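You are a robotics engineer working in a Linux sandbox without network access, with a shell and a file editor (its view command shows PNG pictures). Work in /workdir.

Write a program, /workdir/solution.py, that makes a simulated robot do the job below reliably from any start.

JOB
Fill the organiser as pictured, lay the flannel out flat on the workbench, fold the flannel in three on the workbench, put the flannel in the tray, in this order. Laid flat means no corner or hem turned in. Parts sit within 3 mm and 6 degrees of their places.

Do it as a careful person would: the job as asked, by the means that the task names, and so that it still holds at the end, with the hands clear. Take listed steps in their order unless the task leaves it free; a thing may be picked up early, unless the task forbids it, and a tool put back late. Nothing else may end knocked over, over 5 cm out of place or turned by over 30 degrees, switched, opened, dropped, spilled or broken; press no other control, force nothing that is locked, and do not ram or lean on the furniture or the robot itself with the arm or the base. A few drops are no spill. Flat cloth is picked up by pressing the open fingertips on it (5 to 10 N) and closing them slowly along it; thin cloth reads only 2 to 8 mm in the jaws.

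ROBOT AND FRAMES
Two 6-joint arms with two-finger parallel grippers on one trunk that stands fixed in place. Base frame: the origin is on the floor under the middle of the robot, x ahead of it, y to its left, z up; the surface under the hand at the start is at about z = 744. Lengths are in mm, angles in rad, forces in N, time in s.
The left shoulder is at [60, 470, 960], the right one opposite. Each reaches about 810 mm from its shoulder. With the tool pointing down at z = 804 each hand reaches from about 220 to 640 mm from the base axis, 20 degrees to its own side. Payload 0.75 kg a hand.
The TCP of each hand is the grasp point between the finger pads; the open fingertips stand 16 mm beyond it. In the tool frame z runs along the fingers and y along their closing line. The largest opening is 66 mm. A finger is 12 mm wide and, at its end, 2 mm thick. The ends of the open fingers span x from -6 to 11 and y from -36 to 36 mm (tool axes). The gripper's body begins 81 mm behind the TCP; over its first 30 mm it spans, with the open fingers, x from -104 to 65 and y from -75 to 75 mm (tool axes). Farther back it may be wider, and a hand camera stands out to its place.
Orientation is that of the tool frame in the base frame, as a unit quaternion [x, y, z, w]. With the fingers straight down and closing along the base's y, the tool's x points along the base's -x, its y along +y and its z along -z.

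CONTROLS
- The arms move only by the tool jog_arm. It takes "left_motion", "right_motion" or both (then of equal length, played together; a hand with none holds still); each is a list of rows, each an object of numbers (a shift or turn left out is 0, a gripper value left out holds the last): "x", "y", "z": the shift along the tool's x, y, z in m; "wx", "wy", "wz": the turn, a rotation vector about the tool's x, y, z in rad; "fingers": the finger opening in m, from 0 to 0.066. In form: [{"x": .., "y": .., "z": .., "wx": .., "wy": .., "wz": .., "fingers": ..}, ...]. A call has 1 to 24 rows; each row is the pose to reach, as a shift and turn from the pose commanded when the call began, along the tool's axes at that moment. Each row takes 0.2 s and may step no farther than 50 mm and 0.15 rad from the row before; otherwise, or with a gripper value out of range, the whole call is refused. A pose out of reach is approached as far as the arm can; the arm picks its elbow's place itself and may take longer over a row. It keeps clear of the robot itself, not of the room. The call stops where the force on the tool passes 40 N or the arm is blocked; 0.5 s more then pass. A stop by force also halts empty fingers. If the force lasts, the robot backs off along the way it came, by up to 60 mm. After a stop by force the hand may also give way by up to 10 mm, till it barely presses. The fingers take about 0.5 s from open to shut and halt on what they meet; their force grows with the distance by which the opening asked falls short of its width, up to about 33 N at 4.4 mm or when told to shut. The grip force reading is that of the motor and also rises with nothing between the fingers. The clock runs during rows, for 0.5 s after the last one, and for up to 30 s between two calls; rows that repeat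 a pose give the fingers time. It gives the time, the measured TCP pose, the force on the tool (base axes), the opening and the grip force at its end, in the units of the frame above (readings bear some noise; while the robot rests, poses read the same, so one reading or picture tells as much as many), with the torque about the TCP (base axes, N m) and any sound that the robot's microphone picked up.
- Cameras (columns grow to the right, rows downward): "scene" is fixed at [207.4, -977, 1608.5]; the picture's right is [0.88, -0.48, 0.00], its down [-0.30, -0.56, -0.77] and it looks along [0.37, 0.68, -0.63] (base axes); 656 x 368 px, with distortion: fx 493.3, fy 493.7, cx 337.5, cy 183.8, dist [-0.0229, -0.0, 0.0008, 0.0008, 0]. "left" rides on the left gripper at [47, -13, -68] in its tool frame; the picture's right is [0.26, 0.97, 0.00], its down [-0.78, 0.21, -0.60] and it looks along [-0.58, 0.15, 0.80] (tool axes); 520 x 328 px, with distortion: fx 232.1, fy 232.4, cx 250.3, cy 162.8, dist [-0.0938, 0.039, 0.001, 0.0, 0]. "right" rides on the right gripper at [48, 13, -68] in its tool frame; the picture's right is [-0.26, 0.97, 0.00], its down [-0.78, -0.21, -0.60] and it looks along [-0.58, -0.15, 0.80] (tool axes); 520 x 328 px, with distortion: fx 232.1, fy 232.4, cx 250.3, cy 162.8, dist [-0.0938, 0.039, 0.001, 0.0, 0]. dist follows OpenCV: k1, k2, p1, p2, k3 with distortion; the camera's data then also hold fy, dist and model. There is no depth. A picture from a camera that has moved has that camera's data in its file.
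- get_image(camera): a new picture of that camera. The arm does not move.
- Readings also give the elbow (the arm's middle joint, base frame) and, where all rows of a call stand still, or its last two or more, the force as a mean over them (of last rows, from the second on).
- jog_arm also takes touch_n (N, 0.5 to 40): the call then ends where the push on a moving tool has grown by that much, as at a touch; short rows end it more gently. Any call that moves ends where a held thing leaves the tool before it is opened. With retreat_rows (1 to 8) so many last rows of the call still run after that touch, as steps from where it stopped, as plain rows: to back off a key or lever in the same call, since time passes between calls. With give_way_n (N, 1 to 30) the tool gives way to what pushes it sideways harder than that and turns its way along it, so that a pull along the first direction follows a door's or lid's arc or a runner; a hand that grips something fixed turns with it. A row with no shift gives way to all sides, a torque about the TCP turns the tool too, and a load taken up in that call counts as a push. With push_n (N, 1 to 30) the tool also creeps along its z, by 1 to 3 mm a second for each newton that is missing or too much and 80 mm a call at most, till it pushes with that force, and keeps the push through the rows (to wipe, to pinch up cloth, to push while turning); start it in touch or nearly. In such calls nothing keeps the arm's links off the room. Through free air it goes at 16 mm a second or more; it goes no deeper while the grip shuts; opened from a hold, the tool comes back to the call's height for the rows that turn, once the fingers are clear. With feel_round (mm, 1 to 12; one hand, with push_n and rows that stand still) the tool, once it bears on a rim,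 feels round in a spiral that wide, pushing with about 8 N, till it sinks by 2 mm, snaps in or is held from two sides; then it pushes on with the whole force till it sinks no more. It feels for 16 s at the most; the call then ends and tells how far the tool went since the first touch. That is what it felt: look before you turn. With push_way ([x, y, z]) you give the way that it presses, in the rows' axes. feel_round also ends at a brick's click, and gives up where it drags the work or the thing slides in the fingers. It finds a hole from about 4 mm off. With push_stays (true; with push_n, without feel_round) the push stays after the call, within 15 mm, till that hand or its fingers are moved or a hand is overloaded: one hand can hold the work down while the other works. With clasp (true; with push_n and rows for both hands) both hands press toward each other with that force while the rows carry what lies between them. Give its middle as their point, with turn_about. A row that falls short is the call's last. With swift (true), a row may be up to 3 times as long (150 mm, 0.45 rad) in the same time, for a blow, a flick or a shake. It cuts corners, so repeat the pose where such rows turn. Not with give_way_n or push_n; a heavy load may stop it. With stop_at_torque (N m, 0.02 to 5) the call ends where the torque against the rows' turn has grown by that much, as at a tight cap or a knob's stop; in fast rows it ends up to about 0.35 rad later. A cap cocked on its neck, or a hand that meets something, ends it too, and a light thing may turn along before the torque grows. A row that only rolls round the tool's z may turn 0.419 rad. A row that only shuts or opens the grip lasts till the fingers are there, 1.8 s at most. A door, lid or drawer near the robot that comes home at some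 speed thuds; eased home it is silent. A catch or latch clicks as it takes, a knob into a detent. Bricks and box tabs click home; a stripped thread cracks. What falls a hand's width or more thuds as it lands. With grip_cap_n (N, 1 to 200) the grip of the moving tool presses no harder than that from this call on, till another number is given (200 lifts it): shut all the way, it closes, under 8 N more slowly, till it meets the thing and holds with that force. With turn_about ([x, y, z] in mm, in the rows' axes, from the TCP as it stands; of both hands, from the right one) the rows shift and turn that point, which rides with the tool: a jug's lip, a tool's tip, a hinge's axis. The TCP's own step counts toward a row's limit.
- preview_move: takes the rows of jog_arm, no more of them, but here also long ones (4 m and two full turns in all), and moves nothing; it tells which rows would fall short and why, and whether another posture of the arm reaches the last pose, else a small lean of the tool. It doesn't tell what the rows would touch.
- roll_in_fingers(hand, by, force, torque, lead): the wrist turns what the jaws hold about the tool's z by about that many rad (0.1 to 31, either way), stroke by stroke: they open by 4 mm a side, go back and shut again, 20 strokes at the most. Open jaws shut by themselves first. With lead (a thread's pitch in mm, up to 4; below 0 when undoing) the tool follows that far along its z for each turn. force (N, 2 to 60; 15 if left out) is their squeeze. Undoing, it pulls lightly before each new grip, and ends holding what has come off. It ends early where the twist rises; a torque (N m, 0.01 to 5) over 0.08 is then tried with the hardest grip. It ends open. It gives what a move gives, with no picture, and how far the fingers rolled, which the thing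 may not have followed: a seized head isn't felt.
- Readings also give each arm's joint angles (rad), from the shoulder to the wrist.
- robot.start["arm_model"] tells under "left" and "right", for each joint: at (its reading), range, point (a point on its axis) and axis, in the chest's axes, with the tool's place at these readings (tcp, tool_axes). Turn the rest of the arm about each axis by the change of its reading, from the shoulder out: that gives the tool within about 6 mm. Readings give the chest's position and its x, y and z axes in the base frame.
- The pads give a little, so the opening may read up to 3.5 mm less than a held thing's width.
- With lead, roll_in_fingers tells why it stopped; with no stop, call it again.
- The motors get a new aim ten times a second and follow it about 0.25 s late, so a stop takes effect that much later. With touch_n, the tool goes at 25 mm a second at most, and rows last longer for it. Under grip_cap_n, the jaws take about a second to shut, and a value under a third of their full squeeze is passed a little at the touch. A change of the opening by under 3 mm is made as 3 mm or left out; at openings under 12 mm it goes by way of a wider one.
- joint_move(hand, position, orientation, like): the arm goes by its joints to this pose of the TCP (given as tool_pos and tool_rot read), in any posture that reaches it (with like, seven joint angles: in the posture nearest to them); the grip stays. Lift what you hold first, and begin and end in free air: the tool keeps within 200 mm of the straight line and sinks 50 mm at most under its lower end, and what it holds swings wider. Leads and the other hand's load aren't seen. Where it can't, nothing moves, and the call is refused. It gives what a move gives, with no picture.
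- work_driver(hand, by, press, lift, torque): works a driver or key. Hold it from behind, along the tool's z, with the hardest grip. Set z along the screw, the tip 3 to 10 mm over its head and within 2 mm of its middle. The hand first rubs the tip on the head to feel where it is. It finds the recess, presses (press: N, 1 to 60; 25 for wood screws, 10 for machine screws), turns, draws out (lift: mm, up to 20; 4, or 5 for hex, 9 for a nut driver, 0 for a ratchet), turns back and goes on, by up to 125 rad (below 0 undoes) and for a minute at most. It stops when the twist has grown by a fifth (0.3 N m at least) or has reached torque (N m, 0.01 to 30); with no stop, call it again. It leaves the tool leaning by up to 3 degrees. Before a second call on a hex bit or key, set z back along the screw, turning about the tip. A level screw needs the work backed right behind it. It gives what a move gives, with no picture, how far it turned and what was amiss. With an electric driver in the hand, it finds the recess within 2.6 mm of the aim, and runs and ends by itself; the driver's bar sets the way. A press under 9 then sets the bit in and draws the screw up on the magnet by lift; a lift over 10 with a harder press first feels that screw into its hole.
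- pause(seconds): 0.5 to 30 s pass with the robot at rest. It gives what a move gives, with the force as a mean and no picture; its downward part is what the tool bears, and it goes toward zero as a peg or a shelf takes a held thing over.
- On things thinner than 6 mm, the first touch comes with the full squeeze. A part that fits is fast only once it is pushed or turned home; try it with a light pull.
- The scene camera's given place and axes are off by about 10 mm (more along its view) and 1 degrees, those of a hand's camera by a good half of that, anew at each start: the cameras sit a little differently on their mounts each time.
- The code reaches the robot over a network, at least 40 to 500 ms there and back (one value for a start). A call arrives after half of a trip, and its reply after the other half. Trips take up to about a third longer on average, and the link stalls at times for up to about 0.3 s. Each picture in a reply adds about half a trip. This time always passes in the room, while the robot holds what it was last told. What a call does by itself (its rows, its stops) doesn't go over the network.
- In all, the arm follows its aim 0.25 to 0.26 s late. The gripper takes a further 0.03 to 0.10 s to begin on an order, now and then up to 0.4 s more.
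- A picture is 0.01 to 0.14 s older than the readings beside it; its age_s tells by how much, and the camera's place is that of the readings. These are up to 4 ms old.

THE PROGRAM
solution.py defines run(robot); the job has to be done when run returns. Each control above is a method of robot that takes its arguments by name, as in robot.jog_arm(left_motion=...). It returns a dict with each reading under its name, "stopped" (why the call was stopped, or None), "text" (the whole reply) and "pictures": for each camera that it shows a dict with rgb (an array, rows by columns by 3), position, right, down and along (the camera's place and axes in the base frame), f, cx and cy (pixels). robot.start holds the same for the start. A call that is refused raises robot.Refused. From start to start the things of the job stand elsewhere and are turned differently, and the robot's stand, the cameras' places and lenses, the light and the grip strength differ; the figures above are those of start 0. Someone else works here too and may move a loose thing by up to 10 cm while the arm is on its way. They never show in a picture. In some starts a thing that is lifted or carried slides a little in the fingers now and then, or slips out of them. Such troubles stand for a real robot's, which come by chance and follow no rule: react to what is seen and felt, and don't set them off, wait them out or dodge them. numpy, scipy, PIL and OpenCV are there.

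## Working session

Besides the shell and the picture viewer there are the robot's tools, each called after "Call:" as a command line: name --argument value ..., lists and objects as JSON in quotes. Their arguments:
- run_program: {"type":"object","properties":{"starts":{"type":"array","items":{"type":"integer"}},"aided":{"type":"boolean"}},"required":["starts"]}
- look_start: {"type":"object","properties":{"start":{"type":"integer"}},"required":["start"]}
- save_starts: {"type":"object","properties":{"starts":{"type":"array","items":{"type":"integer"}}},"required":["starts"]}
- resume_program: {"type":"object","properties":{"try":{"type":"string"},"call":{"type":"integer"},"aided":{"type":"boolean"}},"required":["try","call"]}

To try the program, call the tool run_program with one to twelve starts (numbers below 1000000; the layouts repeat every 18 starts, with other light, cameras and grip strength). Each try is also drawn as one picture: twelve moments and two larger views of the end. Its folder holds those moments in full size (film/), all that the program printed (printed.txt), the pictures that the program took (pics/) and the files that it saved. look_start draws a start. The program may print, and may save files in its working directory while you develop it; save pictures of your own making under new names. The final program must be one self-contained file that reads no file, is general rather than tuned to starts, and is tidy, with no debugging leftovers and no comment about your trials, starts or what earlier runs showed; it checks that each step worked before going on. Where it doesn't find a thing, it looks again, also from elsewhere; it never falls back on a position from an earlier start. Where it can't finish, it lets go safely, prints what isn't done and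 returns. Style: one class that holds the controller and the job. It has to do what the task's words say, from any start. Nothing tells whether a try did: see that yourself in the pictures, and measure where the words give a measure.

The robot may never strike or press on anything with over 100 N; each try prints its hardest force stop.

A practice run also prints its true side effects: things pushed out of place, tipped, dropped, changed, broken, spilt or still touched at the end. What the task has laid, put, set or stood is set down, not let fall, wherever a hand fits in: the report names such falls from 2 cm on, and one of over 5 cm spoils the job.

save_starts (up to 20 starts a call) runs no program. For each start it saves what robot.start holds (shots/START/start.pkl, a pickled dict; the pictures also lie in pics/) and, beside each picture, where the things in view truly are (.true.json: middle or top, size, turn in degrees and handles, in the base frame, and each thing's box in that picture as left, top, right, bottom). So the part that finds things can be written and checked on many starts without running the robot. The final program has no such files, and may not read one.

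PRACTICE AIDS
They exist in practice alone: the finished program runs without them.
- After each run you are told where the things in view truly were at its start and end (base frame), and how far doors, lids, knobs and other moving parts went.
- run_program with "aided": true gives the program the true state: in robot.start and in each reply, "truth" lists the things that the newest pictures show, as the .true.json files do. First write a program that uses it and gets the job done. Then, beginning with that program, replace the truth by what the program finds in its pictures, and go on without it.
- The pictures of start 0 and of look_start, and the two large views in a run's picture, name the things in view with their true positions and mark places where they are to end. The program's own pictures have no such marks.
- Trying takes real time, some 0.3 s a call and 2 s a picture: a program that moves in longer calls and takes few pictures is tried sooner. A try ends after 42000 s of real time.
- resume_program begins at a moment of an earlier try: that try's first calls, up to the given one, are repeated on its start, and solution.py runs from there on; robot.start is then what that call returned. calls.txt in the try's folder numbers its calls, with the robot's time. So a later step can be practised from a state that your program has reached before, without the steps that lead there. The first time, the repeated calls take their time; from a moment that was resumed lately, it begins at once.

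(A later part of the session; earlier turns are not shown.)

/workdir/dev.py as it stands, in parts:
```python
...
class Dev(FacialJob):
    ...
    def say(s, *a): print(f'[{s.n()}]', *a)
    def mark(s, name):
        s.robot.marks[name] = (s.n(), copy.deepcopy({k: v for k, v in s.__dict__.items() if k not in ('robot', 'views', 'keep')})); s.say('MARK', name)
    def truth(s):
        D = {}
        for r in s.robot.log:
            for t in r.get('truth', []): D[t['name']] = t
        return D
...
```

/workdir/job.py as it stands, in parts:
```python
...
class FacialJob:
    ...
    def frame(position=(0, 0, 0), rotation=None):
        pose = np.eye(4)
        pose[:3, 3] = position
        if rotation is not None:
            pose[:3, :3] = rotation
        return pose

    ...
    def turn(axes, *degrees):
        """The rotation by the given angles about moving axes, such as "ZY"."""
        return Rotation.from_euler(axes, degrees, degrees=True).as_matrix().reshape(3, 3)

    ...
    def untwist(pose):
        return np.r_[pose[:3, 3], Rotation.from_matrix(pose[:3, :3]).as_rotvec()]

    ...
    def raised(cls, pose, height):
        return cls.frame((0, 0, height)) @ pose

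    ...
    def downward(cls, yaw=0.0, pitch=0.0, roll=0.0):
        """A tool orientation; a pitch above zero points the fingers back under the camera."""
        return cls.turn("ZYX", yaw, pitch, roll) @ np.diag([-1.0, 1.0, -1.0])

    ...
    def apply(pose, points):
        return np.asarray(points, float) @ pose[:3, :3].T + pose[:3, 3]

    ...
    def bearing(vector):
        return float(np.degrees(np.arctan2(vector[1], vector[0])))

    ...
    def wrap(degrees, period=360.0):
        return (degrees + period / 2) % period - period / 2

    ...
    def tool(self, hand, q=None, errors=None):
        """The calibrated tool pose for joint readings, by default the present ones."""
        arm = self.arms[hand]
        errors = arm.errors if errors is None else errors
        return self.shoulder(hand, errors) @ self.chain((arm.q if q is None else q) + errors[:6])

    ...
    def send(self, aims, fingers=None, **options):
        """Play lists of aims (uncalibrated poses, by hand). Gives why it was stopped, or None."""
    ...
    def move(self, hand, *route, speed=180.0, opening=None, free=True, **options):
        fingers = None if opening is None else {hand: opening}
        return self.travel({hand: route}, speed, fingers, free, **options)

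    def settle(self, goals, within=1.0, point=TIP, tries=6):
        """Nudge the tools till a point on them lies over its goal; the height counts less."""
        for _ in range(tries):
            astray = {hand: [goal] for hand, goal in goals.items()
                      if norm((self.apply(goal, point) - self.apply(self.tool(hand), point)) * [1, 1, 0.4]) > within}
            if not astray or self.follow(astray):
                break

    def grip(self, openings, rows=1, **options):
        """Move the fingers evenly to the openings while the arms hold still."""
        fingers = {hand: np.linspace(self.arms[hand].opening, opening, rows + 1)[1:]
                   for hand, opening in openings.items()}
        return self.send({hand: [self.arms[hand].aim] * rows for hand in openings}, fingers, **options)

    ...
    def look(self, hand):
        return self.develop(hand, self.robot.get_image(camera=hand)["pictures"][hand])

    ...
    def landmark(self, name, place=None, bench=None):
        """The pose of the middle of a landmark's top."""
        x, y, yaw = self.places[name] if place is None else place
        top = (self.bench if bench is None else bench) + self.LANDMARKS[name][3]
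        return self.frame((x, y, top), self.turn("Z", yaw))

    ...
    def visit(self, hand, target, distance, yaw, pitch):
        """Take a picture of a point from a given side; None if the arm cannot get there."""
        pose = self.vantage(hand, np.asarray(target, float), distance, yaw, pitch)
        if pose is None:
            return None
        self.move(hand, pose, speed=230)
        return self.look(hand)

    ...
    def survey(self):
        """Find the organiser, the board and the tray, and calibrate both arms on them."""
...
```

```bash
cd /workdir && cat src/70_cloth* build.py dev.py e3.py e4.py off.py pv.py tab.py
```

```text
    # ------------------------------------------------------------------ handling the flannel

    def tip_pose(self, point, yaw, pitch=0.0):
        """The tool pose that has the fingertips at a point."""
        return self.frame(point, self.downward(yaw, pitch)) @ self.frame(-self.TIP)

    def least_pitch(self, hand, point, yaw):
        """How far the fingers have to point forward to reach a point; None if they cannot."""
        return next((pitch for pitch in range(0, -50, -2) if self.reaches(hand, self.tip_pose(point, yaw, pitch))), None)

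    def pinch(self, poses, opening=58.0, force=7.0):
        """Press the open fingertips on the cloth and close them. Tells whether every hand holds cloth."""
        fingers = dict.fromkeys(poses, opening)
        self.travel({hand: [self.raised(pose, 80), self.raised(pose, 22)] for hand, pose in poses.items()}, 160, fingers)
        self.travel({hand: [pose, self.pressing(hand, pose, force)] for hand, pose in poses.items()}, 40, free=False)
        for rows in (10, 3, 2, 1):
            if not self.grip(dict.fromkeys(poses, 0), rows):
                break
        return all(self.arms[hand].opening > 1 for hand in poses)

    def slide(self, strokes, force=5.0):
        """Press the open fingertips on the cloth and slide it; each stroke is a first and a last pose."""
        self.travel({hand: [self.raised(first, 80), self.raised(first, 22)] for hand, (first, _) in strokes.items()},
                    160, dict.fromkeys(strokes, self.WIDE))
        self.travel({hand: [first] + [self.pressing(hand, pose, force)
                                      for pose in self.line(hand, first, last, np.linspace(0, 1, 5))]
                     for hand, (first, last) in strokes.items()}, 55, free=False)
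        self.travel({hand: [self.raised(last, 80)] for hand, (_, last) in strokes.items()})

"""build.py                 -> final solution.py
   build.py exp.py [run mark] -> dev solution (dev.py + exp.py's main(job)); with run/mark embeds the state for resume_program"""
import sys,glob,pickle,base64,zlib
body=''.join(open(f).read() for f in sorted(glob.glob('src/*.py'))).rstrip()+'\n'
open('job.py','w').write(body)
if len(sys.argv)==1:
    open('solution.py','w').write(body+'\n\ndef run(robot):\n    FacialJob(robot).run()\n')
elif sys.argv[1]!='-':
    s=body+open('dev.py').read()+open(sys.argv[1]).read()
    if len(sys.argv)>2:
        n,st=pickle.load(open(f'runs/{sys.argv[2]}/log.pkl','rb'))['marks'][sys.argv[3]]
        n+=int(open(f'runs/{sys.argv[2]}/calls.txt').read().strip().split('\n')[-1].split()[0])-len(pickle.load(open(f'runs/{sys.argv[2]}/log.pkl','rb'))['log'])+1
        s+=f'\nSTATE={base64.b64encode(zlib.compress(pickle.dumps(st)))!r}\n'; print('resume at call',n)
    open('solution.py','w').write(s); compile(s,'s','exec')

import pickle, copy, time, traceback, base64, zlib
np.set_printoptions(precision=1, suppress=True, linewidth=200)
class Rec:
    """Logs every call with a snapshot of the controller."""
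    def __init__(s, robot):
        s.r = robot; s.start = robot.start; s.Refused = robot.Refused; s.log = [dict(robot.start)]; s.job = None; s.marks = {}
    def __getattr__(s, name):
        def call(**kw):
            r = getattr(s.r, name)(**kw); d = dict(r); d['call'] = (name, kw); d['cpu'] = time.process_time(); s.log.append(d)
            if r.get('stopped'): print(f'   [call {len(s.log)-1}] STOPPED', r['stopped'])
            return r
        return call
class Dev(FacialJob):
    def n(s): return len(s.robot.log) - 1
    def say(s, *a): print(f'[{s.n()}]', *a)
    def mark(s, name):
        s.robot.marks[name] = (s.n(), copy.deepcopy({k: v for k, v in s.__dict__.items() if k not in ('robot', 'views', 'keep')})); s.say('MARK', name)
    def truth(s):
        D = {}
        for r in s.robot.log:
            for t in r.get('truth', []): D[t['name']] = t
        return D
STATE = None
def run(robot):
    import io, contextlib
    rec = Rec(robot)
    if STATE:
        job = Dev.__new__(Dev); job.robot = rec; job.__dict__.update(pickle.loads(zlib.decompress(base64.b64decode(STATE)))); job.views = []
    else:
        job = Dev(rec)
    job.keep = []
    with open('out.txt', 'w') as f, contextlib.redirect_stdout(f):
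        try: main(job)
        except Exception: print(traceback.format_exc())
    pickle.dump(dict(log=rec.log, marks=rec.marks, keep=job.keep), open('log.pkl', 'wb'))
def st(j, t='', pic=('scene',)):
    for c in pic: j.robot.get_image(camera=c)
    f = j.truth().get('flannel', {})
    j.say(t, *[f"{h[0]} {j.apply(j.tool(h), j.TIP) - [0, 0, j.bench]} o{a.opening} F{a.force}" for h, a in j.arms.items()], str(f.get('own_corners')).replace('.0', ''), f.get('lies_open'), f.get('top_z'))
def tp(j, h, x, y, z, yaw, pitch=None):
    p = np.array([x, y, j.bench + z]); return j.tip_pose(p, yaw, j.least_pitch(h, p, yaw) if pitch is None else pitch)
def corners(j, off=(3, 4)): return np.array(j.truth()['flannel']['own_corners'])[:, :2] + off
def near(j, h, p, yaw, z=3):
    for d in sorted(range(-60, 61, 3), key=abs):
        y = j.wrap(yaw + d + 45 * j.SIDE[h], 180) - 45 * j.SIDE[h]; t = j.least_pitch(h, np.r_[p, j.bench + z], y)
        if t is not None and t > -40: j.say('grasp', h, p, 'yaw', round(y), 'off', d, 'pitch', t); return tp(j, h, *p, z, y, t)
def leaned(j, h, p, R, least=0):
    p = np.array(p, float) + [0, 0, j.bench]; o = j.unit(np.r_[(p - j.arms[h].shoulder[:3, 3])[:2], 0])
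    for a in range(least, 90, 2):
        M = j.frame(p, Rotation.from_rotvec(np.cross(o, [0, 0, 1]) * np.radians(a)).as_matrix() @ R) @ j.frame(-j.TIP)
        if j.joints(h, M)[2] > .7: break
    if not j.reaches(h, M): j.say('limit', h, p, a, j.joints(h, M))
    return M
def fold(j,a,b,way,span,low):
    L,R='left','right'; C=corners(j); u=j.unit(C[b]-C[a]); n=-way*np.array([u[1],-u[0]]); br=j.bearing(u)+90
    y0=90+45*way
    P={L:tp(j,L,*(C[a]+9*u+9*n),3,br-y0),R:tp(j,R,*(C[b]-9*u+9*n),3,br+y0)}
    j.pinch(P,50); st(j,'pinched'); m=(C[a]+C[b])/2
    def both(d,z,k,w=97): return {h:leaned(j,h,(*(m+d*n-s*w*u),z),j.downward(br-s*(y0-way*90*k),-24*np.sin(k*np.pi)**.5 if 0<k<1 else 0)) for h,s in j.SIDE.items()}
    def go(*ws,**k): j.travel({h:[both(*w)[h] for w in ws] for h in P},70,**k)
    go((35,35,0,94)); st(j,'lifted')
    go((span*.33,80,.3),(span/2,95,.5),free=False); st(j,'apex')
    go((span*.7,75,.8),(span-25,low,1),free=False); st(j,'down')
    j.follow({h:[both(span-25+7*k,low,1,97+4*k)[h] for k in range(1,9)] for h in P},{h:np.minimum(np.arange(1,9)*12,36) for h in P},free=False); st(j,'swept')
    go((span+30,120,1,130)); 
    j.park(L); j.grip({R:66}); j.visit(R,(440,0,750),380,10,15); st(j,'free')
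def main(j):
    L,R='left','right'; st(j)
    fold(j,2,3,-1,245,14); j.mark('fold1')
    fold(j,1,0,1,262,21); j.mark('fold2')
    carry(j)
def carry(j):
    R='right'; f=j.truth()['flannel']; j.say(f); K=np.array(f['corners'])[:,:2]+[3,4]; K=K[np.argsort(K[:,0])[:2]]; c=K.mean(0)+[14,0]; T=j.places['tray']; ty=T[2]+90; d=np.array([np.cos(np.radians(ty)),np.sin(np.radians(ty))])
    P=tp(j,R,*c,6,90); j.pinch({R:P},66,10); st(j,'pinched',('scene',R))
    j.move(R,tp(j,R,*(c+[25,0]),60,90),speed=60); st(j,'up')
    j.move(R,tp(j,R,*(c+[70,0]),150,90),speed=60); st(j,'up',('scene',R))
    j.move(R,tp(j,R,*(T[:2]+50*d),150,ty+90),speed=80); st(j,'over')
    j.move(R,tp(j,R,*(T[:2]+45*d),110,ty+90),tp(j,R,*(T[:2]-5*d),65,ty+90),speed=50); st(j,'half')
    j.move(R,tp(j,R,*(T[:2]-35*d),20,ty+90),speed=50); st(j,'down'); j.grip({R:66},8); j.move(R,j.raised(j.tool(R),90)); 
    j.visit(R,(*T[:2],750),380,10,15); j.move(R,tp(j,R,350,0,300,0,-20)); st(j,'free')
def main(j):
    h='left'; a=j.arms[h]; st(j)
    for along,inside,ang,op,force,rows,pitch in [(40,25,0,60,7,10,0),(40,12,0,60,7,10,0),(30,20,0,44,7,10,0),(30,20,0,44,12,10,0),(25,25,45,50,7,10,0),(20,35,90,50,7,10,0),(20,10,90,50,7,10,0),(10,10,45,50,7,10,0),(30,30,135,50,7,10,0)]:
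        C=np.array(j.truth()['flannel']['own_corners'])[:,:2]+[3,4]; u=j.unit(C[3]-C[2]); n=np.array([u[1],-u[0]]); p=C[2]+along*u+inside*n
        yaw=j.wrap(j.bearing(u)-ang+90+30,180)-30; P=tp(j,h,*p,4,yaw,pitch)
        j.move(h,j.raised(P,60),j.raised(P,20),opening=op); j.move(h,P,j.pressing(h,P,force),speed=40,free=False); t0=j.apply(j.tool(h),j.TIP)-[*p,j.bench]; F=a.force[2]
        if j.grip({h:0},rows): j.grip({h:0},2)
        o=a.opening; t1=j.apply(j.tool(h),j.TIP)-[*p,j.bench]; j.robot.get_image(camera=h)
        j.move(h,j.raised(P,60),speed=60); j.robot.get_image(camera=h); j.robot.get_image(camera='scene')
        j.say((along,inside,ang,op,force),t0,t1,F,'open',o,a.opening,'corner',np.array(j.truth()['flannel']['own_corners'][2])-[*p,744])
        j.move(h,j.raised(P,8),speed=60); j.grip({h:40},3); j.move(h,j.raised(P,70)); j.robot.get_image(camera='scene')
import pickle,sys,time,numpy as np,cv2
from types import SimpleNamespace as NS
from numpy.linalg import inv,norm
from job import FacialJob
from tab import truth
from mont import mont
np.set_printoptions(precision=1,suppress=True,linewidth=200)
def load(run):
    d=pickle.load(open(f'runs/{run}/log.pkl','rb')); return d if isinstance(d,dict) else dict(log=d)
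def newjob(log): return FacialJob(NS(start=log[0]))
def replay(j,log):
    for n,r in enumerate(log):
        if 'time_s' in r: j.read(r)
        for h in j.HANDS:
            if h in r.get('pictures',{}):
                v=j.develop(h,r['pictures'][h]); v.n=n; v.truth={t['name']:t for t in r.get('truth',[])}; yield v
def show(v,pts=(),s=2,cols=((0,255,0),(0,0,255),(255,0,0),(0,255,255),(255,0,255),(255,255,0)),shade=False):
    im=v.rgb[...,::-1].clip(0,255)
    if shade: im=im+(1-v.clear[...,None])*[0,0,60]
    im=cv2.resize(im.clip(0,255).astype(np.uint8),None,fx=s,fy=s,interpolation=cv2.INTER_CUBIC)
    for k,P in enumerate(pts):
        for u,w in np.reshape(P,(-1,2)):
            x,y=int(round((u+.5)*s-.5)),int(round((w+.5)*s-.5))
            if 0<=x<im.shape[1] and 0<=y<im.shape[0]: im[y:y+1+(s>3),x:x+1+(s>3)]=cols[k%len(cols)]
    return im
def runs(): return ['005_start0','005_start7','005_start15']+[f'006_start{s}' for s in (1,2,3,5,6,8,9)]
"""pv.py run [cols] [scale] [first] [last] [cams]: montage of the pictures of a run"""
import sys,pickle,cv2,glob
from mont import mont
a=sys.argv; run=sorted(glob.glob('runs/'+a[1]+'*'))[-1]; L=pickle.load(open(run+'/log.pkl','rb'))['log']; ims=[];lab=[]
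lo=int(a[4]) if len(a)>4 else 1; hi=int(a[5]) if len(a)>5 else 9999
for n,r in enumerate(L):
    for c,p in r.get('pictures',{}).items():
        if lo<=n<=hi and (len(a)<7 or c[0] in a[6]):
            im=p['rgb'][...,::-1]
            if c=='scene': im=cv2.resize(im[50:330,60:504],(520,328),interpolation=cv2.INTER_CUBIC)
            ims.append(im); lab.append(f'{n}{c[0]}')
mont(ims,'tmp/a.png',int(a[2]) if len(a)>2 else 4,float(a[3]) if len(a)>3 else .75,lab); print(len(ims))
import json,sys,pickle
def truth(s):
    T={}
    for c in ['scene','left','right']:
        for t in json.load(open(f'shots/{s}/pics/000_{c}.true.json'))['things']:
            T.setdefault(t['name'],t)
    return T
if __name__=='__main__':
  S=[int(a) for a in sys.argv[1:]] or range(18)
  names=set()
  for s in S: names|=set(truth(s))
  for n in sorted(names):
    print('==',n)
    for s in S:
        t=truth(s).get(n)
        if t: print(s,' '.join(f'{k}={v}' for k,v in t.items() if k not in('name','box')).replace('.0',''))
```

View /workdir/start0/pics/000_scene.png

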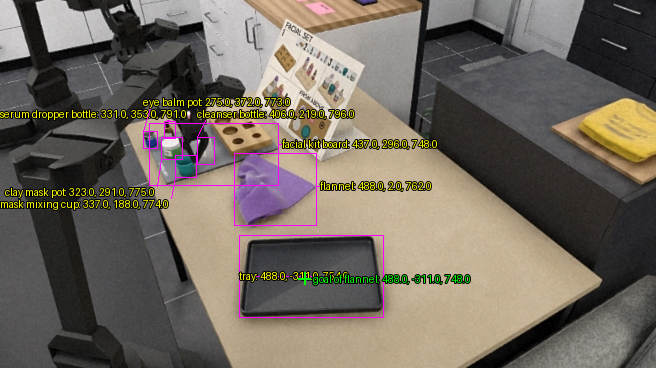

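```bash
cd /workdir && cat e2.py mont.py; python3 tab.py 0 | cut -c1-400; python3 pv.py 005_start7 6 .5 1 200 l
```

```text
def main(j):
    j.survey(); j.say(j.places,j.bench,[s.hand[0]+s.name[0] for s in j.sightings]); j.mark('surveyed')
    fl=np.array(j.truth()['flannel']['centre'])
    for h,y in (('right',20),('left',-70)):
        j.visit(h,fl+[30,30,0],260,y,10); j.say(j.untwist(inv(j.arms[h].goal)@j.tool(h))*[1,1,1,57,57,57]); j.park(h)
import sys, cv2, numpy as np
def mont(files, out, cols=3, scale=1.0, labels=None):
    ims=[cv2.imread(f) if isinstance(f,str) else f for f in files]
    ims=[cv2.resize(i,None,fx=scale,fy=scale,interpolation=cv2.INTER_CUBIC if scale>1 else cv2.INTER_AREA) for i in ims]
    h=max(i.shape[0] for i in ims); w=max(i.shape[1] for i in ims)
    rows=(len(ims)+cols-1)//cols
    M=np.zeros((rows*h,cols*w,3),np.uint8)
    for k,i in enumerate(ims):
        r,c=divmod(k,cols)
        M[r*h:r*h+i.shape[0],c*w:c*w+i.shape[1]]=i
        if labels: cv2.putText(M,str(labels[k]),(c*w+4,r*h+16),0,0.5,(0,255,255),1)
    cv2.imwrite(out,M)
if __name__=='__main__':
    out=sys.argv[1]; cols=int(sys.argv[2]); scale=float(sys.argv[3]); fs=sys.argv[4:]
    mont(fs,out,cols,scale,['/'.join(f.split('/')[-3:]) for f in fs])
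== clay mask pot
0 centre=[323, 291, 775] size=[51, 51, 46] yaw=-88 tilt=0 foot_top_z=[752, 798]
== cleanser bottle
0 centre=[406, 219, 796] size=[38, 38, 88] yaw=-88 tilt=0 foot_top_z=[752, 840]
== cloth tray
0 top=[488, -311, 748] size=[202, 292] yaw=-115
== eye balm pot
0 centre=[275, 372, 773] size=[34, 34, 42] yaw=-168 tilt=0 foot_top_z=[752, 794]
== facial kit board
0 centre=[437, 296, 748] size=[240, 340, 8] yaw=-88 tilt=0 foot_top_z=[744, 752]
== flannel
0 centre=[488, 2, 762] corners=[[423, 27, 755], [421, -96, 764], [633, -32, 749], [526, 185, 755]] top_z=801 own_corners=[[511, -90, 747], [502, -19, 747], [526, 185, 755], [633, -32, 749]] lies_open=0.41
== mask mixing cup
0 centre=[337, 188, 774] size=[52, 51, 42] yaw=34 tilt=0 foot_top_z=[752, 795]
== rose toner flask
0 centre=[407, 470, 761] size=[34, 34, 84] yaw=-13 tilt=90 foot_top_z=[744, 778]
== serum dropper bottle
0 centre=[331, 353, 791] size=[27, 27, 78] yaw=-50 tilt=0 foot_top_z=[752, 830]
== tray
0 centre=[488, -311, 754] size=[210, 300, 20] yaw=-115 tilt=0 foot_top_z=[744, 764]
== workbench
0 top=[641, -41, 744] size=[1190, 790] yaw=-88Traceback (most recent call last):
  File "/workdir/pv.py", line 4, in <module>
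    a=sys.argv; run=sorted(glob.glob('runs/'+a[1]+'*'))[-1]; L=pickle.load(open(run+'/log.pkl','rb'))['log']; ims=[];lab=[]
                                                               ~~~~~~~~~~~~~~~~~~~~~~~~~~~~~~~~~~~~~~^^^^^^^
TypeError: list indices must be integers or slices, not str
```

View /workdir/tmp/a.png

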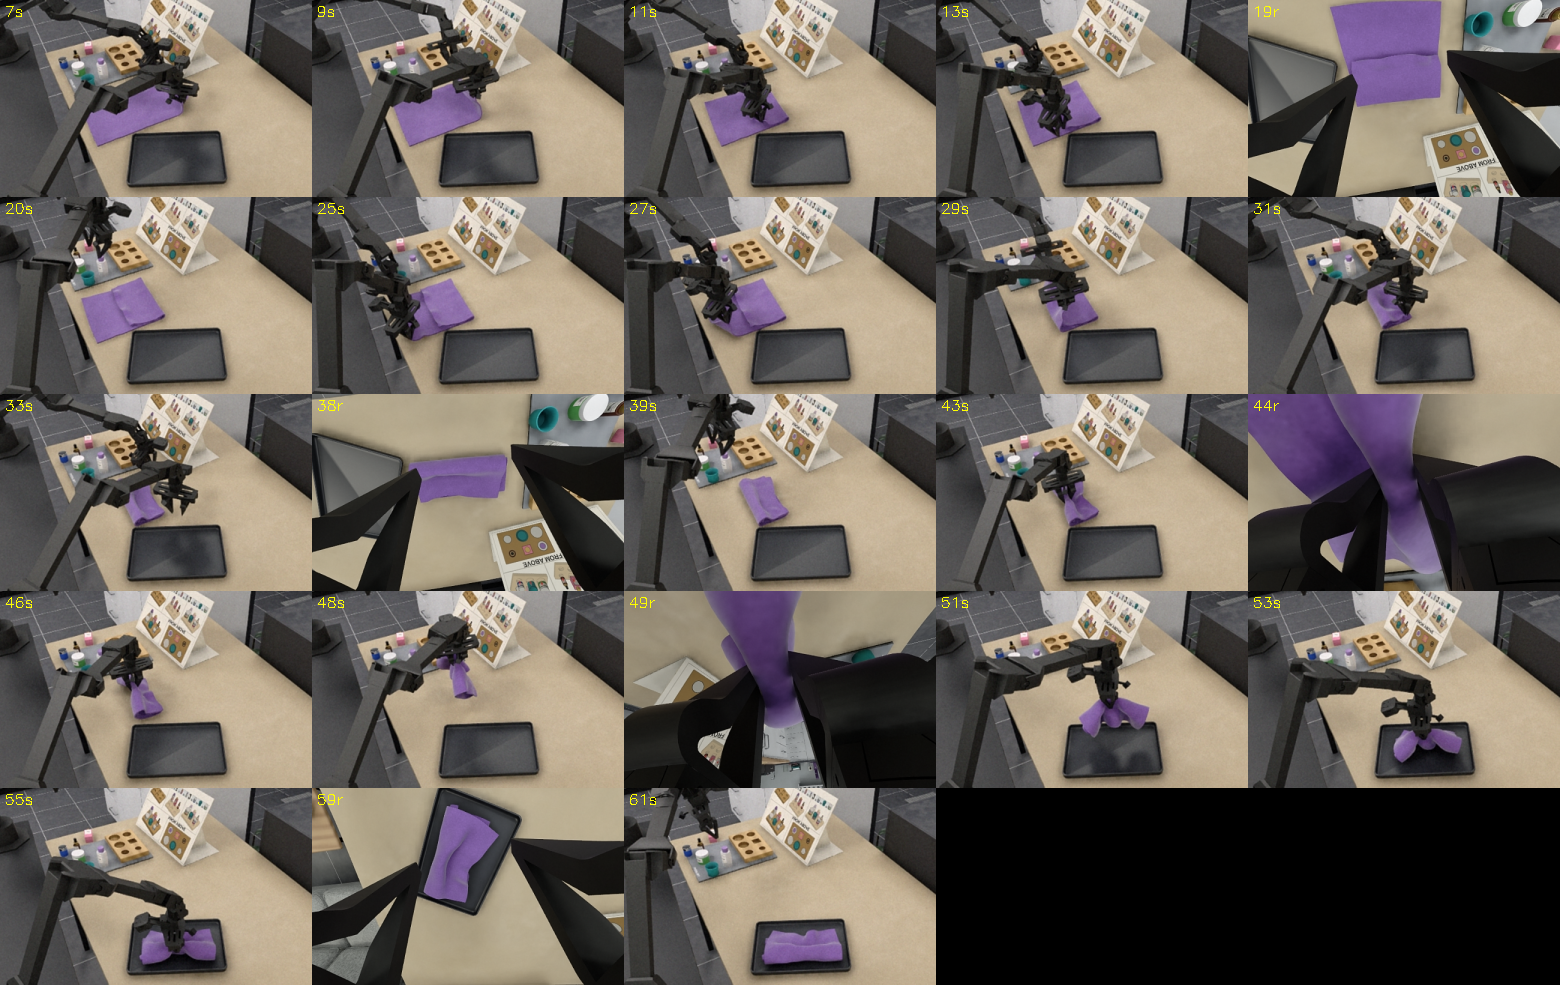

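```bash
cd /workdir && sed -i "s#L=pickle.load(open(run+'/log.pkl','rb'))\['log'\];#L=pickle.load(open(run+'/log.pkl','rb')); L=L['log'] if isinstance(L,dict) else L;#" pv.py && python3 pv.py 005_start7 6 .6 1 200 l
```

```text
58
```

View /workdir/tmp/a.png

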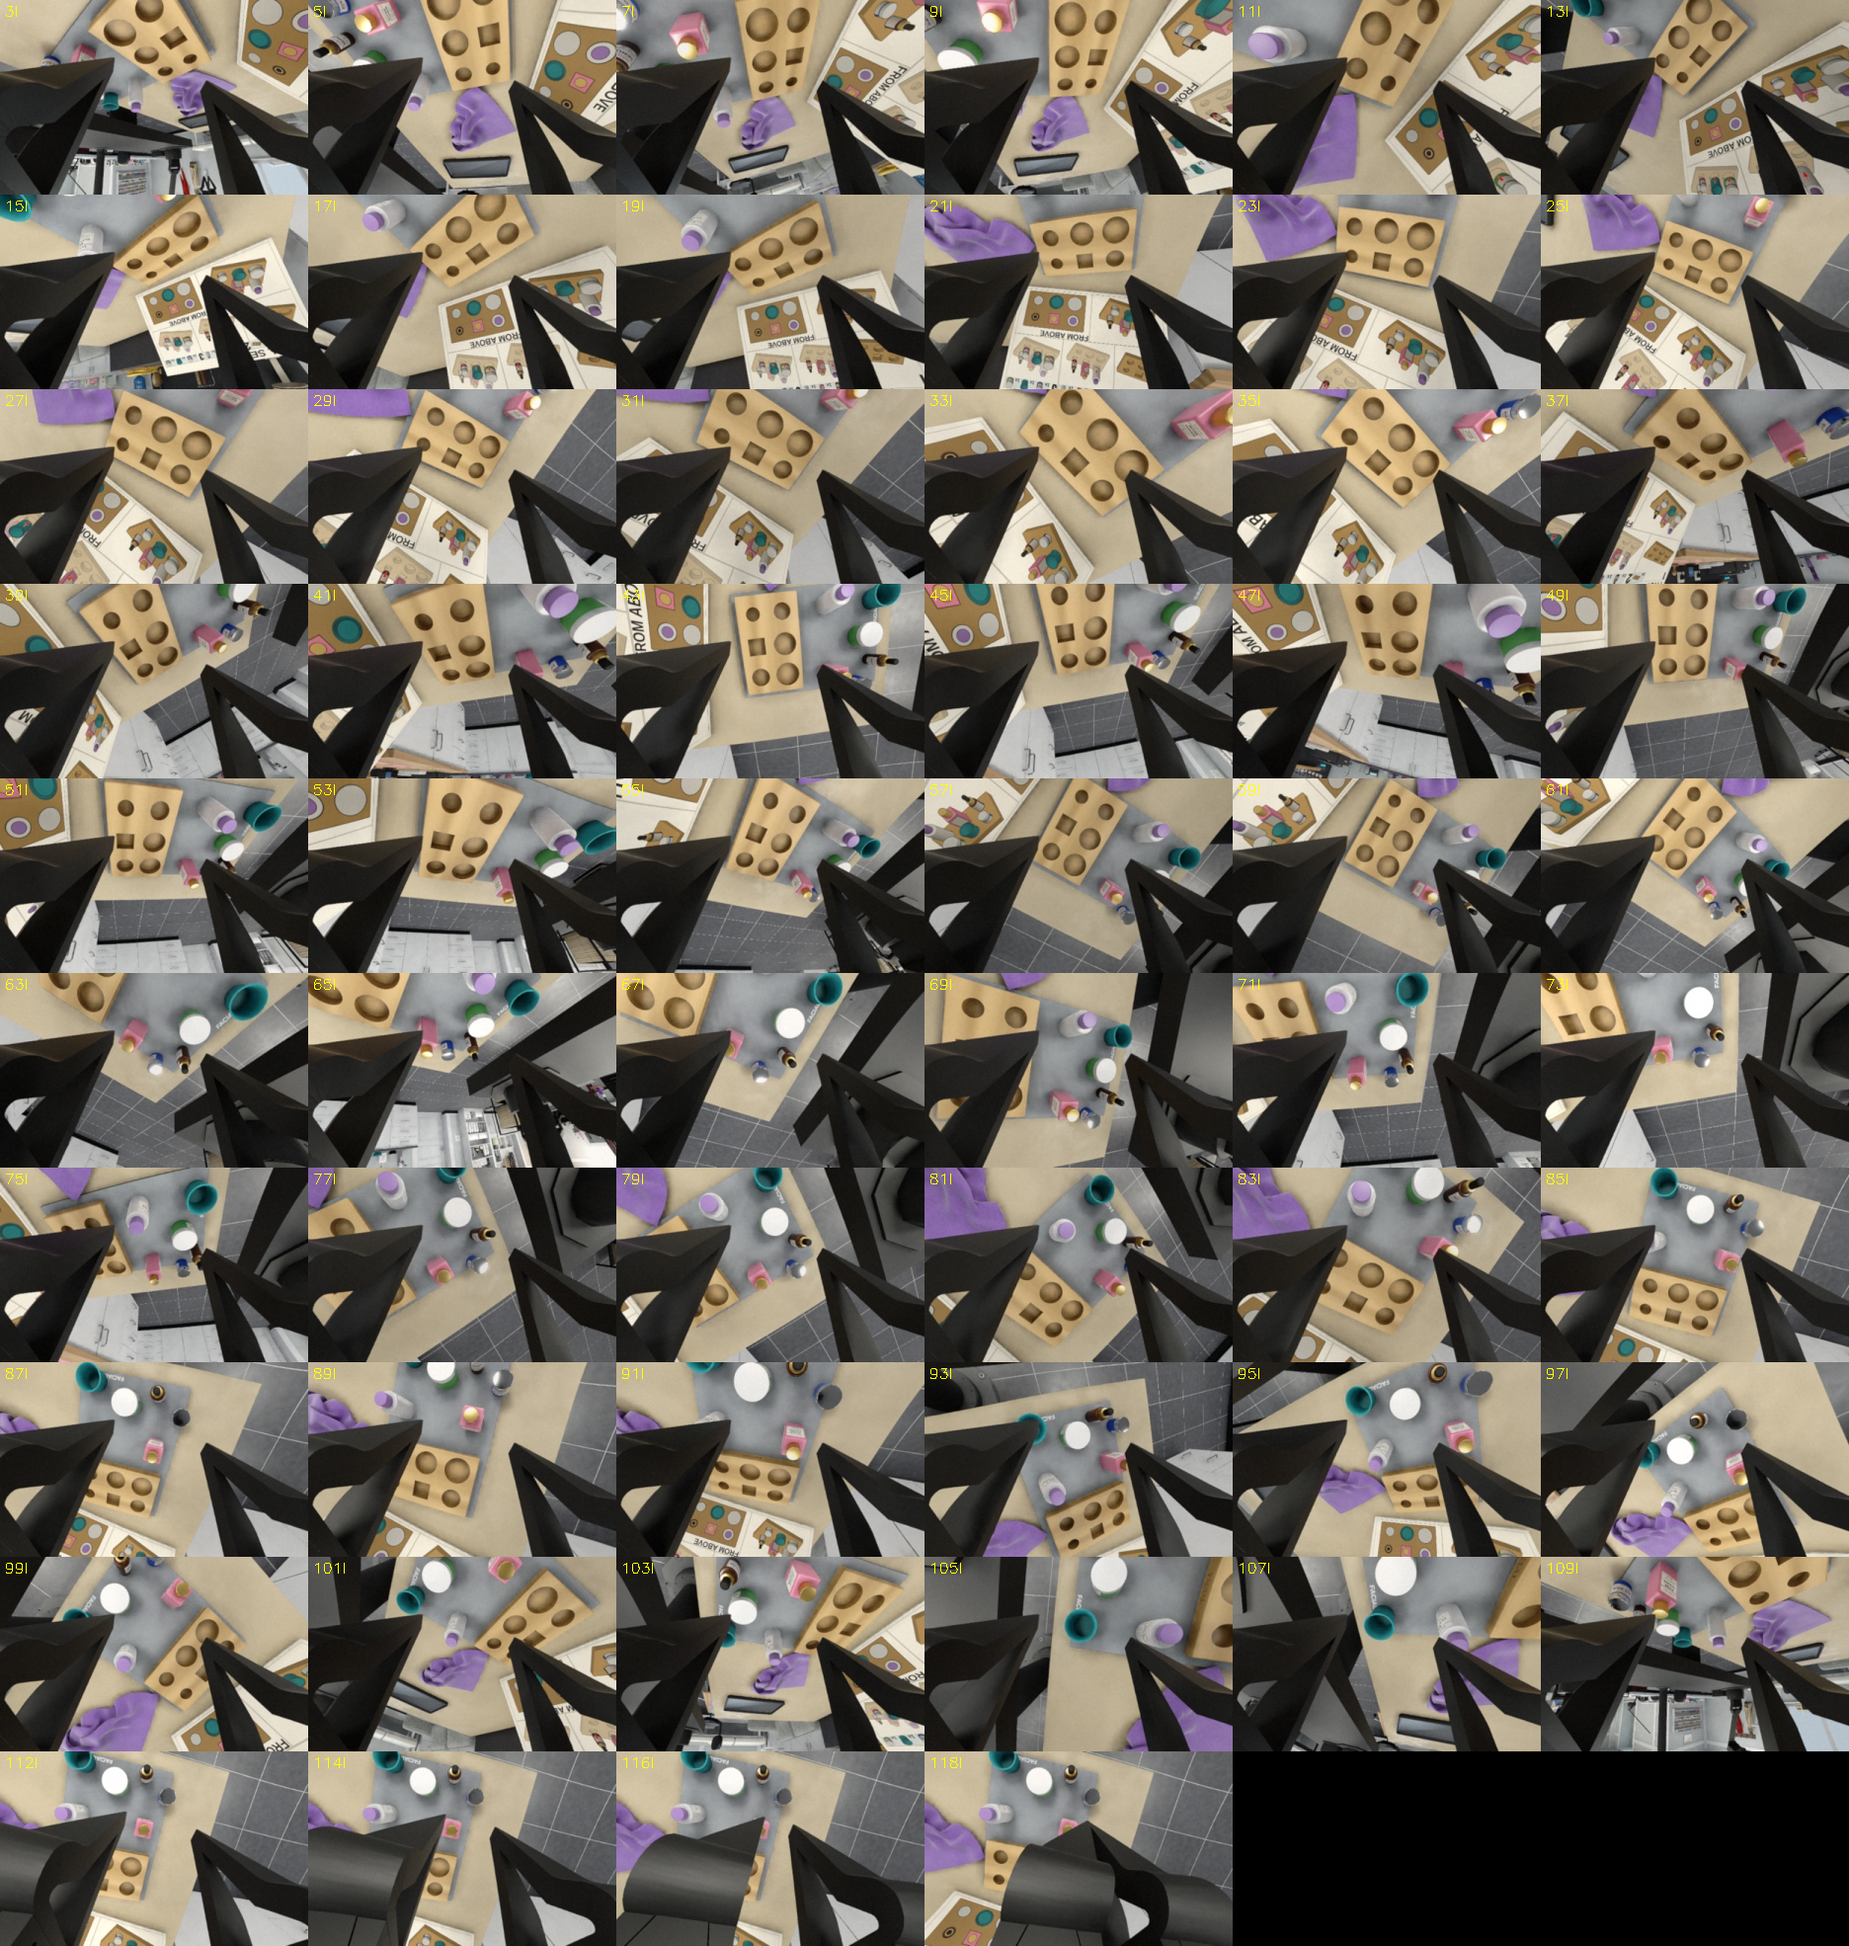

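```bash
cd /workdir && python3 pv.py 005_start7 6 .6 119 300 r; cat pnp.py | head -30; cat t3.py; python3 tab.py | grep -A3 "== " | cut -c1-150 | grep -A3 -i "organ\|leaf\|sheet\|instr"
```

```text
29
from lib import *
from tab import truth
from fing import gray
import sys
HOLES=np.array([[-30,-66,17.15],[-30,0,23.75],[-30,66,25.6],[30,-66,14.1],[30,0,17.7],[30,66,19.55]])
def omodel():
    P=[];N=[]
    for i,(x,y,r) in enumerate(HOLES):
        if i==4:
            for n in ([1,0],[0,1],[-1,0],[0,-1]):
                for t in np.linspace(-.8,.8,8):
                    P.append([x+r*(n[0]-t*n[1]),y+r*(n[1]+t*n[0]),0]);N.append(n+[0])
        else:
            for a in np.arange(32)*np.pi/16:
                P.append([x+r*np.cos(a),y+r*np.sin(a),0]);N.append([np.cos(a),np.sin(a),0])
    N=np.array(N,float); return np.array(P),np.cross([0,0,1],N),N
def trueorg(s):
    D=truth(s); b=np.array(D['facial kit board']['centre']); f=np.mean(D['flannel']['own_corners']+D['flannel']['corners'],0)
    return b,np.degrees(np.arctan2(*(b-f)[1::-1])),D['facial kit board']['yaw']+90
off=np.mean([trueorg(s)[1]-trueorg(s)[2] for s in range(18)])
def org(s):
    b,a,_=trueorg(s%18); R=Rz(a-off); return T(R,b+R@[95,0,30])
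if __name__=='__main__':
  out={}
  mounts=pickle.load(open('tmp/mounts.pkl','rb'))
  for s in(0,7,15):
    log=pickle.load(open(f'runs/005_start{s}/log.pkl','rb')); O=org(s); P,Tn,N=omodel(); P=ap(O,P); Tn=Tn@O[:3,:3].T; N=N@O[:3,:3].T
    for h in('left','right'):
      for i,(p,l,_) in enumerate(views(log,h)):
        C=tool(l,h)@mounts[h,s]; g=gray(p)
from off import *
from pnp import org
for run in runs()[3:]:
    log=load(run)['log']; j=newjob(log); s=int(run.split('start')[1]); t=time.time(); o=''
    for v in replay(j,log):
        k=len(j.sightings)
        if v.n<=3: j.sight_fingers(v)
        if v.n==0: continue
        name='organiser' if v.hand=='left' else 'tray'
        if name not in j.places: j.discover(v,name)
        else: j.study(v)
        o+=f' {v.hand[0].upper()}'+''.join(x.name[0] for x in j.sightings[k:])
        if s==3 and v.n==2: cv2.imwrite('tmp/a.png',show(v,shade=True))
    D=truth(s); O=org(s); print(s,o,'%.0fs'%(time.time()-t))
    print('  z',round(j.bench-D['workbench']['top'][2],1),'org',j.places['organiser']-[*O[:2,3],j.bearing(O[:,0])],'tray',j.places.get('tray',np.zeros(3))-[*(D['tray']['centre'] if 'tray' in D else D['cloth tray']['top'])[:2],(D.get('tray') or D['cloth tray'])['yaw']+90])
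    print('  ',[ (x.name[0],round(norm(x.weight@j.untwist(inv(x.camera)@(np.eye(4) if x.name=='fingers' else inv(j.landmark(x.name))@j.tool(x.hand,x.q))@j.mount(x.hand))))) for x in j.sightings].__repr__().replace("('","").replace("', ","").replace("),",""))
    for h in j.HANDS: print('  ',j.arms[h].errors*np.r_[[57.3]*6,1,1,1,[57.3]*3,1,1,1,57.3,57.3])
== facial leaflet
11 centre=[786, 353, 875] size=[420, 193, 265] yaw=-67 tilt=0 foot_top_z=[742, 1007]
16 centre=[762, 257, 868] size=[420, 193, 265] yaw=-102 tilt=0 foot_top_z=[735, 1001]
== facial organiser
1 centre=[491, 399, 761] size=[208, 128, 26] yaw=-84 tilt=0 foot_top_z=[748, 774]
2 centre=[493, 374, 759] size=[208, 128, 26] yaw=-83 tilt=0 foot_top_z=[746, 772]
3 centre=[532, 253, 767] size=[208, 128, 26] yaw=-91 tilt=0 foot_top_z=[754, 780]
```

View /workdir/tmp/a.png

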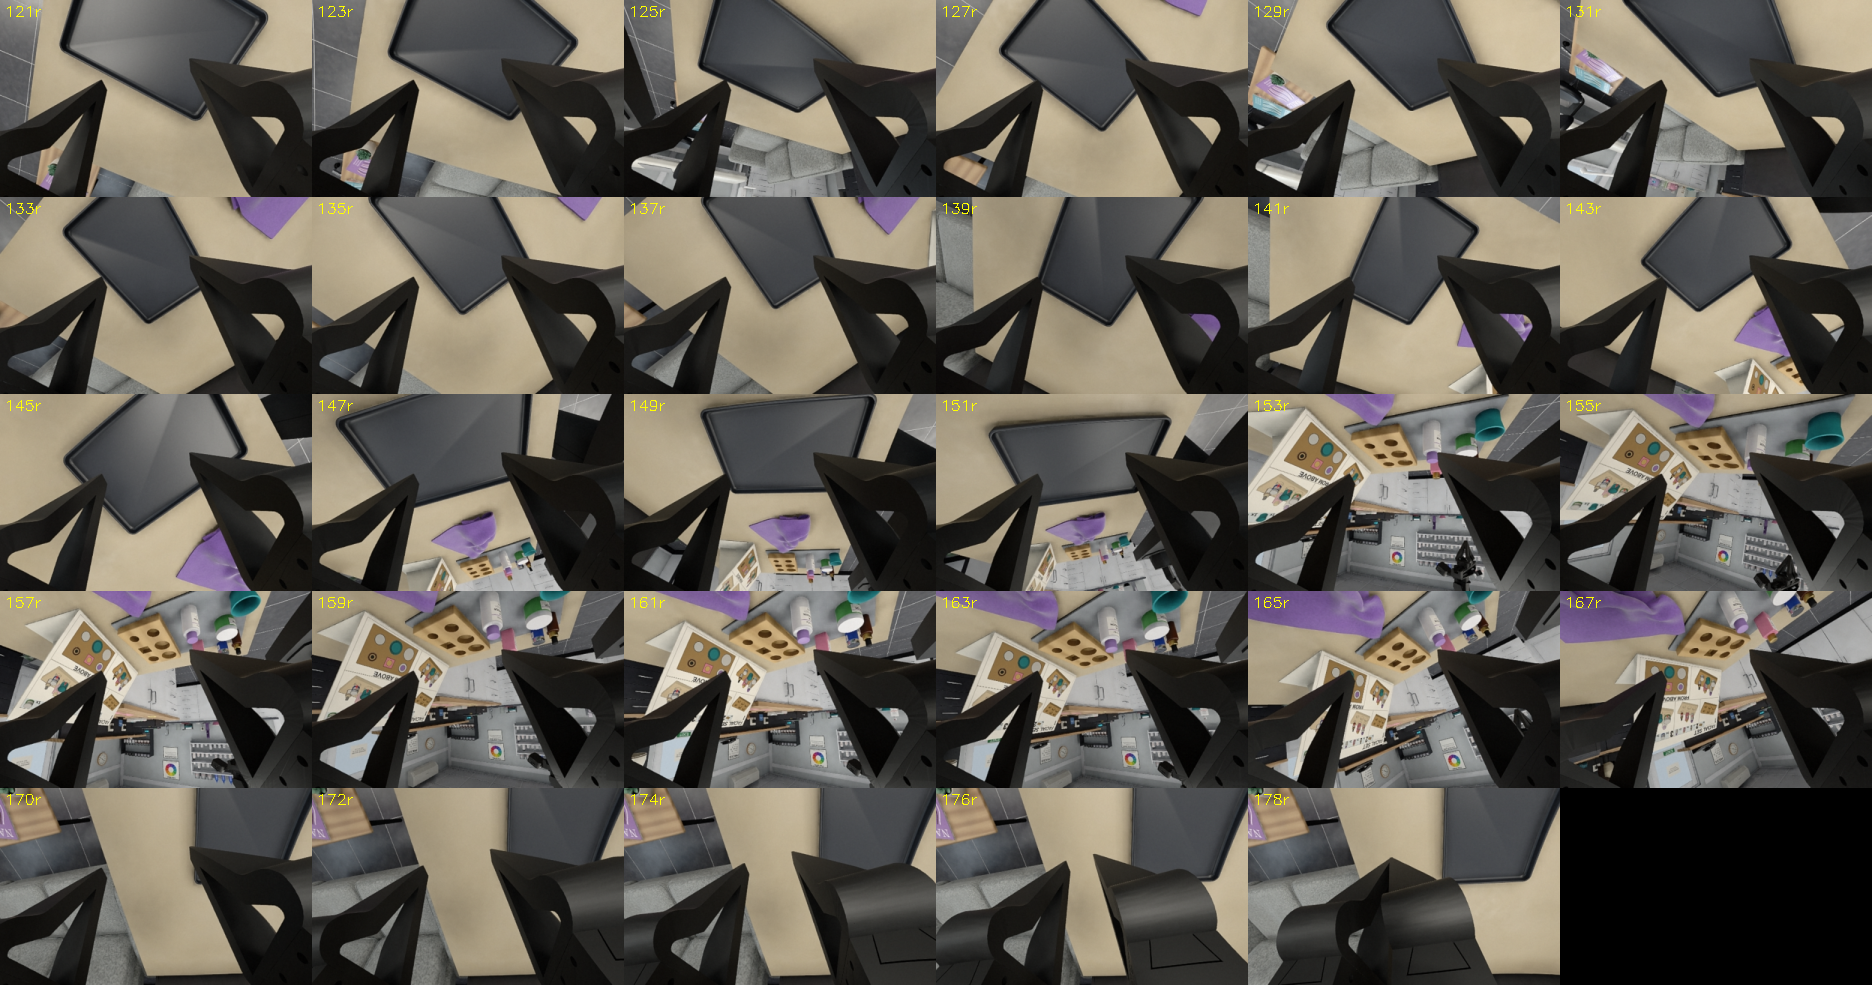

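```bash
cd /workdir && cat >> dev.py <<'E'
TN = {'cleanser': 'cleanser bottle', 'toner': 'rose toner flask', 'serum': 'serum dropper bottle', 'clay pot': 'clay mask pot', 'cup': 'mask mixing cup', 'eye balm': 'eye balm pot'}
def tomine(j):
    o = j.truth()['facial organiser']; return j.landmark('organiser') @ inv(j.frame((*o['centre'][:2], o['foot_top_z'][1]), j.turn('Z', o['yaw'] + 90)))
E
cat > e5.py <<'E'
def main(j):
    L,R='left','right'; a=j.arms[L]
    j.survey(); j.say(j.places,j.bench); j.mark('surveyed')
    B=j.landmark('board')
    for y in (0,-80): j.visit(L,j.apply(B,[-80,0,0]),330,y,10)
    M=tomine(j); T=j.truth(); j.say(j.untwist(M)*[1,1,1,57,57,57])
    for name,gz in (('cleanser',58),('toner',55),('serum',40),('clay pot',42),('cup',40),('eye balm',40)):
        t=T[TN[name]]; c=j.apply(M,t['centre']); foot=np.r_[c[:2],j.bench+8]
        yaw=j.wrap(t['yaw']+90+j.bearing(M[:,0]),90) if name=='toner' else 0
        G=j.frame(foot+[0,0,gz],j.downward(yaw))@j.frame((-3,0,0))
        j.move(L,j.raised(G,150),opening=66); j.look(L); j.move(L,j.raised(G,60),opening=min(t['size'][0]+18,66)); j.look(L)
        j.move(L,G,speed=70); j.look(L); j.say(name,t,'err',(j.tool(L)-G)[:3,3],a.force)
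        j.grip({L:0},3,grip_cap_n=12); j.look(L); j.say('grip',a.opening,(j.tool(L)-G)[:3,3],a.force,j.robot.log[-2]['left_grasp_force'])
        j.move(L,j.raised(G,130),speed=100); j.look(L)
        P=np.array([380,90,j.bench+150])
        j.move(L,j.frame(P+[0,0,gz],j.downward(0)))
        j.move(R,j.frame(P+[0,-110,85],j.downward(90,-45)))
        for y in (0,-90,-179,80):
            j.move(L,j.frame(P+[0,0,gz],j.downward(y))); j.look(R); j.say(y,j.truth()[TN[name]])
        j.look(L); j.move(R,j.frame(P+[0,-260,85],j.downward(90,-45)))
        O=j.landmark('organiser'); H=O@j.frame((*j.HOLES[name][:2],gz),j.downward(0))@j.frame((-3,0,0))
        j.move(L,j.raised(H,120),j.raised(H,5),speed=140); j.settle({L:j.raised(H,5)},0.5); j.look(L); j.say('hover',(j.tool(L)-H)[:3,3],a.force); j.mark('hover '+name)
        j.send({L:[a.aim]*3},push_n=8,feel_round=4); j.say('felt',(j.tool(L)-H)[:3,3],a.force,j.robot.log[-1]['text'][:300]); j.look(L)
        j.grip({L:t['size'][0]+12},3); j.move(L,j.raised(j.tool(L),100),speed=80); j.look(L); j.say(j.truth()[TN[name]])
E
python3 build.py e5.py
```

```text
(no output)
```

Call:
run_program --starts '[7]' --aided true

```text
start 7: the program ran to its end; ended at 429 s after 239 calls; force stops 0; side effects: none; picture: runs/019_start7/film.png
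truly, at the start (base frame, mm): cleanser bottle middle [398.0, 316.0, 787.0], turned -89.0 degrees; rose toner flask middle [396.0, 466.0, 785.0], turned -89.0 degrees; serum dropper bottle middle [289.0, 447.0, 782.0], turned 126.0 degrees; clay mask pot middle [317.0, 389.0, 766.0], turned -89.0 degrees; mask mixing cup middle [286.0, 311.0, 764.0], turned -119.0 degrees; eye balm pot middle [321.0, 501.0, 764.0], turned 107.0 degrees; flannel middle [475.0, 96.0, 752.0], its own corners [[495.0, 3.0, 738.0], [488.0, 74.0, 738.0], [517.0, 278.0, 746.0], [619.0, 58.0, 739.0]], 41% lying open; workbench top [627.0, 49.0, 735.0], turned -89.0 degrees; cloth tray top [450.0, -217.0, 739.0], turned -94.0 degrees; tray middle [450.0, -217.0, 745.0], turned -94.0 degrees; facial kit board middle [432.0, 391.0, 739.0], turned -89.0 degrees; facial organiser middle [527.0, 392.0, 756.0], turned -89.0 degrees
truly, at the end (base frame, mm): cleanser bottle middle [515.0, 460.0, 785.0], turned -88.0 degrees; rose toner flask middle [558.0, 393.0, 795.0], turned -89.0 degrees; serum dropper bottle middle [568.0, 320.0, 808.0], turned 135.0 degrees; clay mask pot middle [421.0, 454.0, 768.0], turned -85.0 degrees; mask mixing cup middle [497.0, 392.0, 779.0], turned -123.0 degrees; eye balm pot middle [500.0, 325.0, 774.0], turned 136.0 degrees; flannel middle [475.0, 96.0, 752.0], its own corners [[495.0, 3.0, 738.0], [488.0, 74.0, 738.0], [517.0, 278.0, 746.0], [619.0, 58.0, 739.0]], 41% lying open; workbench top [627.0, 49.0, 735.0], turned -89.0 degrees; cloth tray top [450.0, -217.0, 739.0], turned -94.0 degrees; facial organiser middle [529.0, 392.0, 756.0], turned -89.0 degrees; facial kit board middle [433.0, 391.0, 739.0], turned -89.0 degrees; tray middle [450.0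, -217.0, 745.0], turned -94.0 degrees; facial leaflet middle [769.0, 386.0, 868.0], turned -100.0 degrees
```

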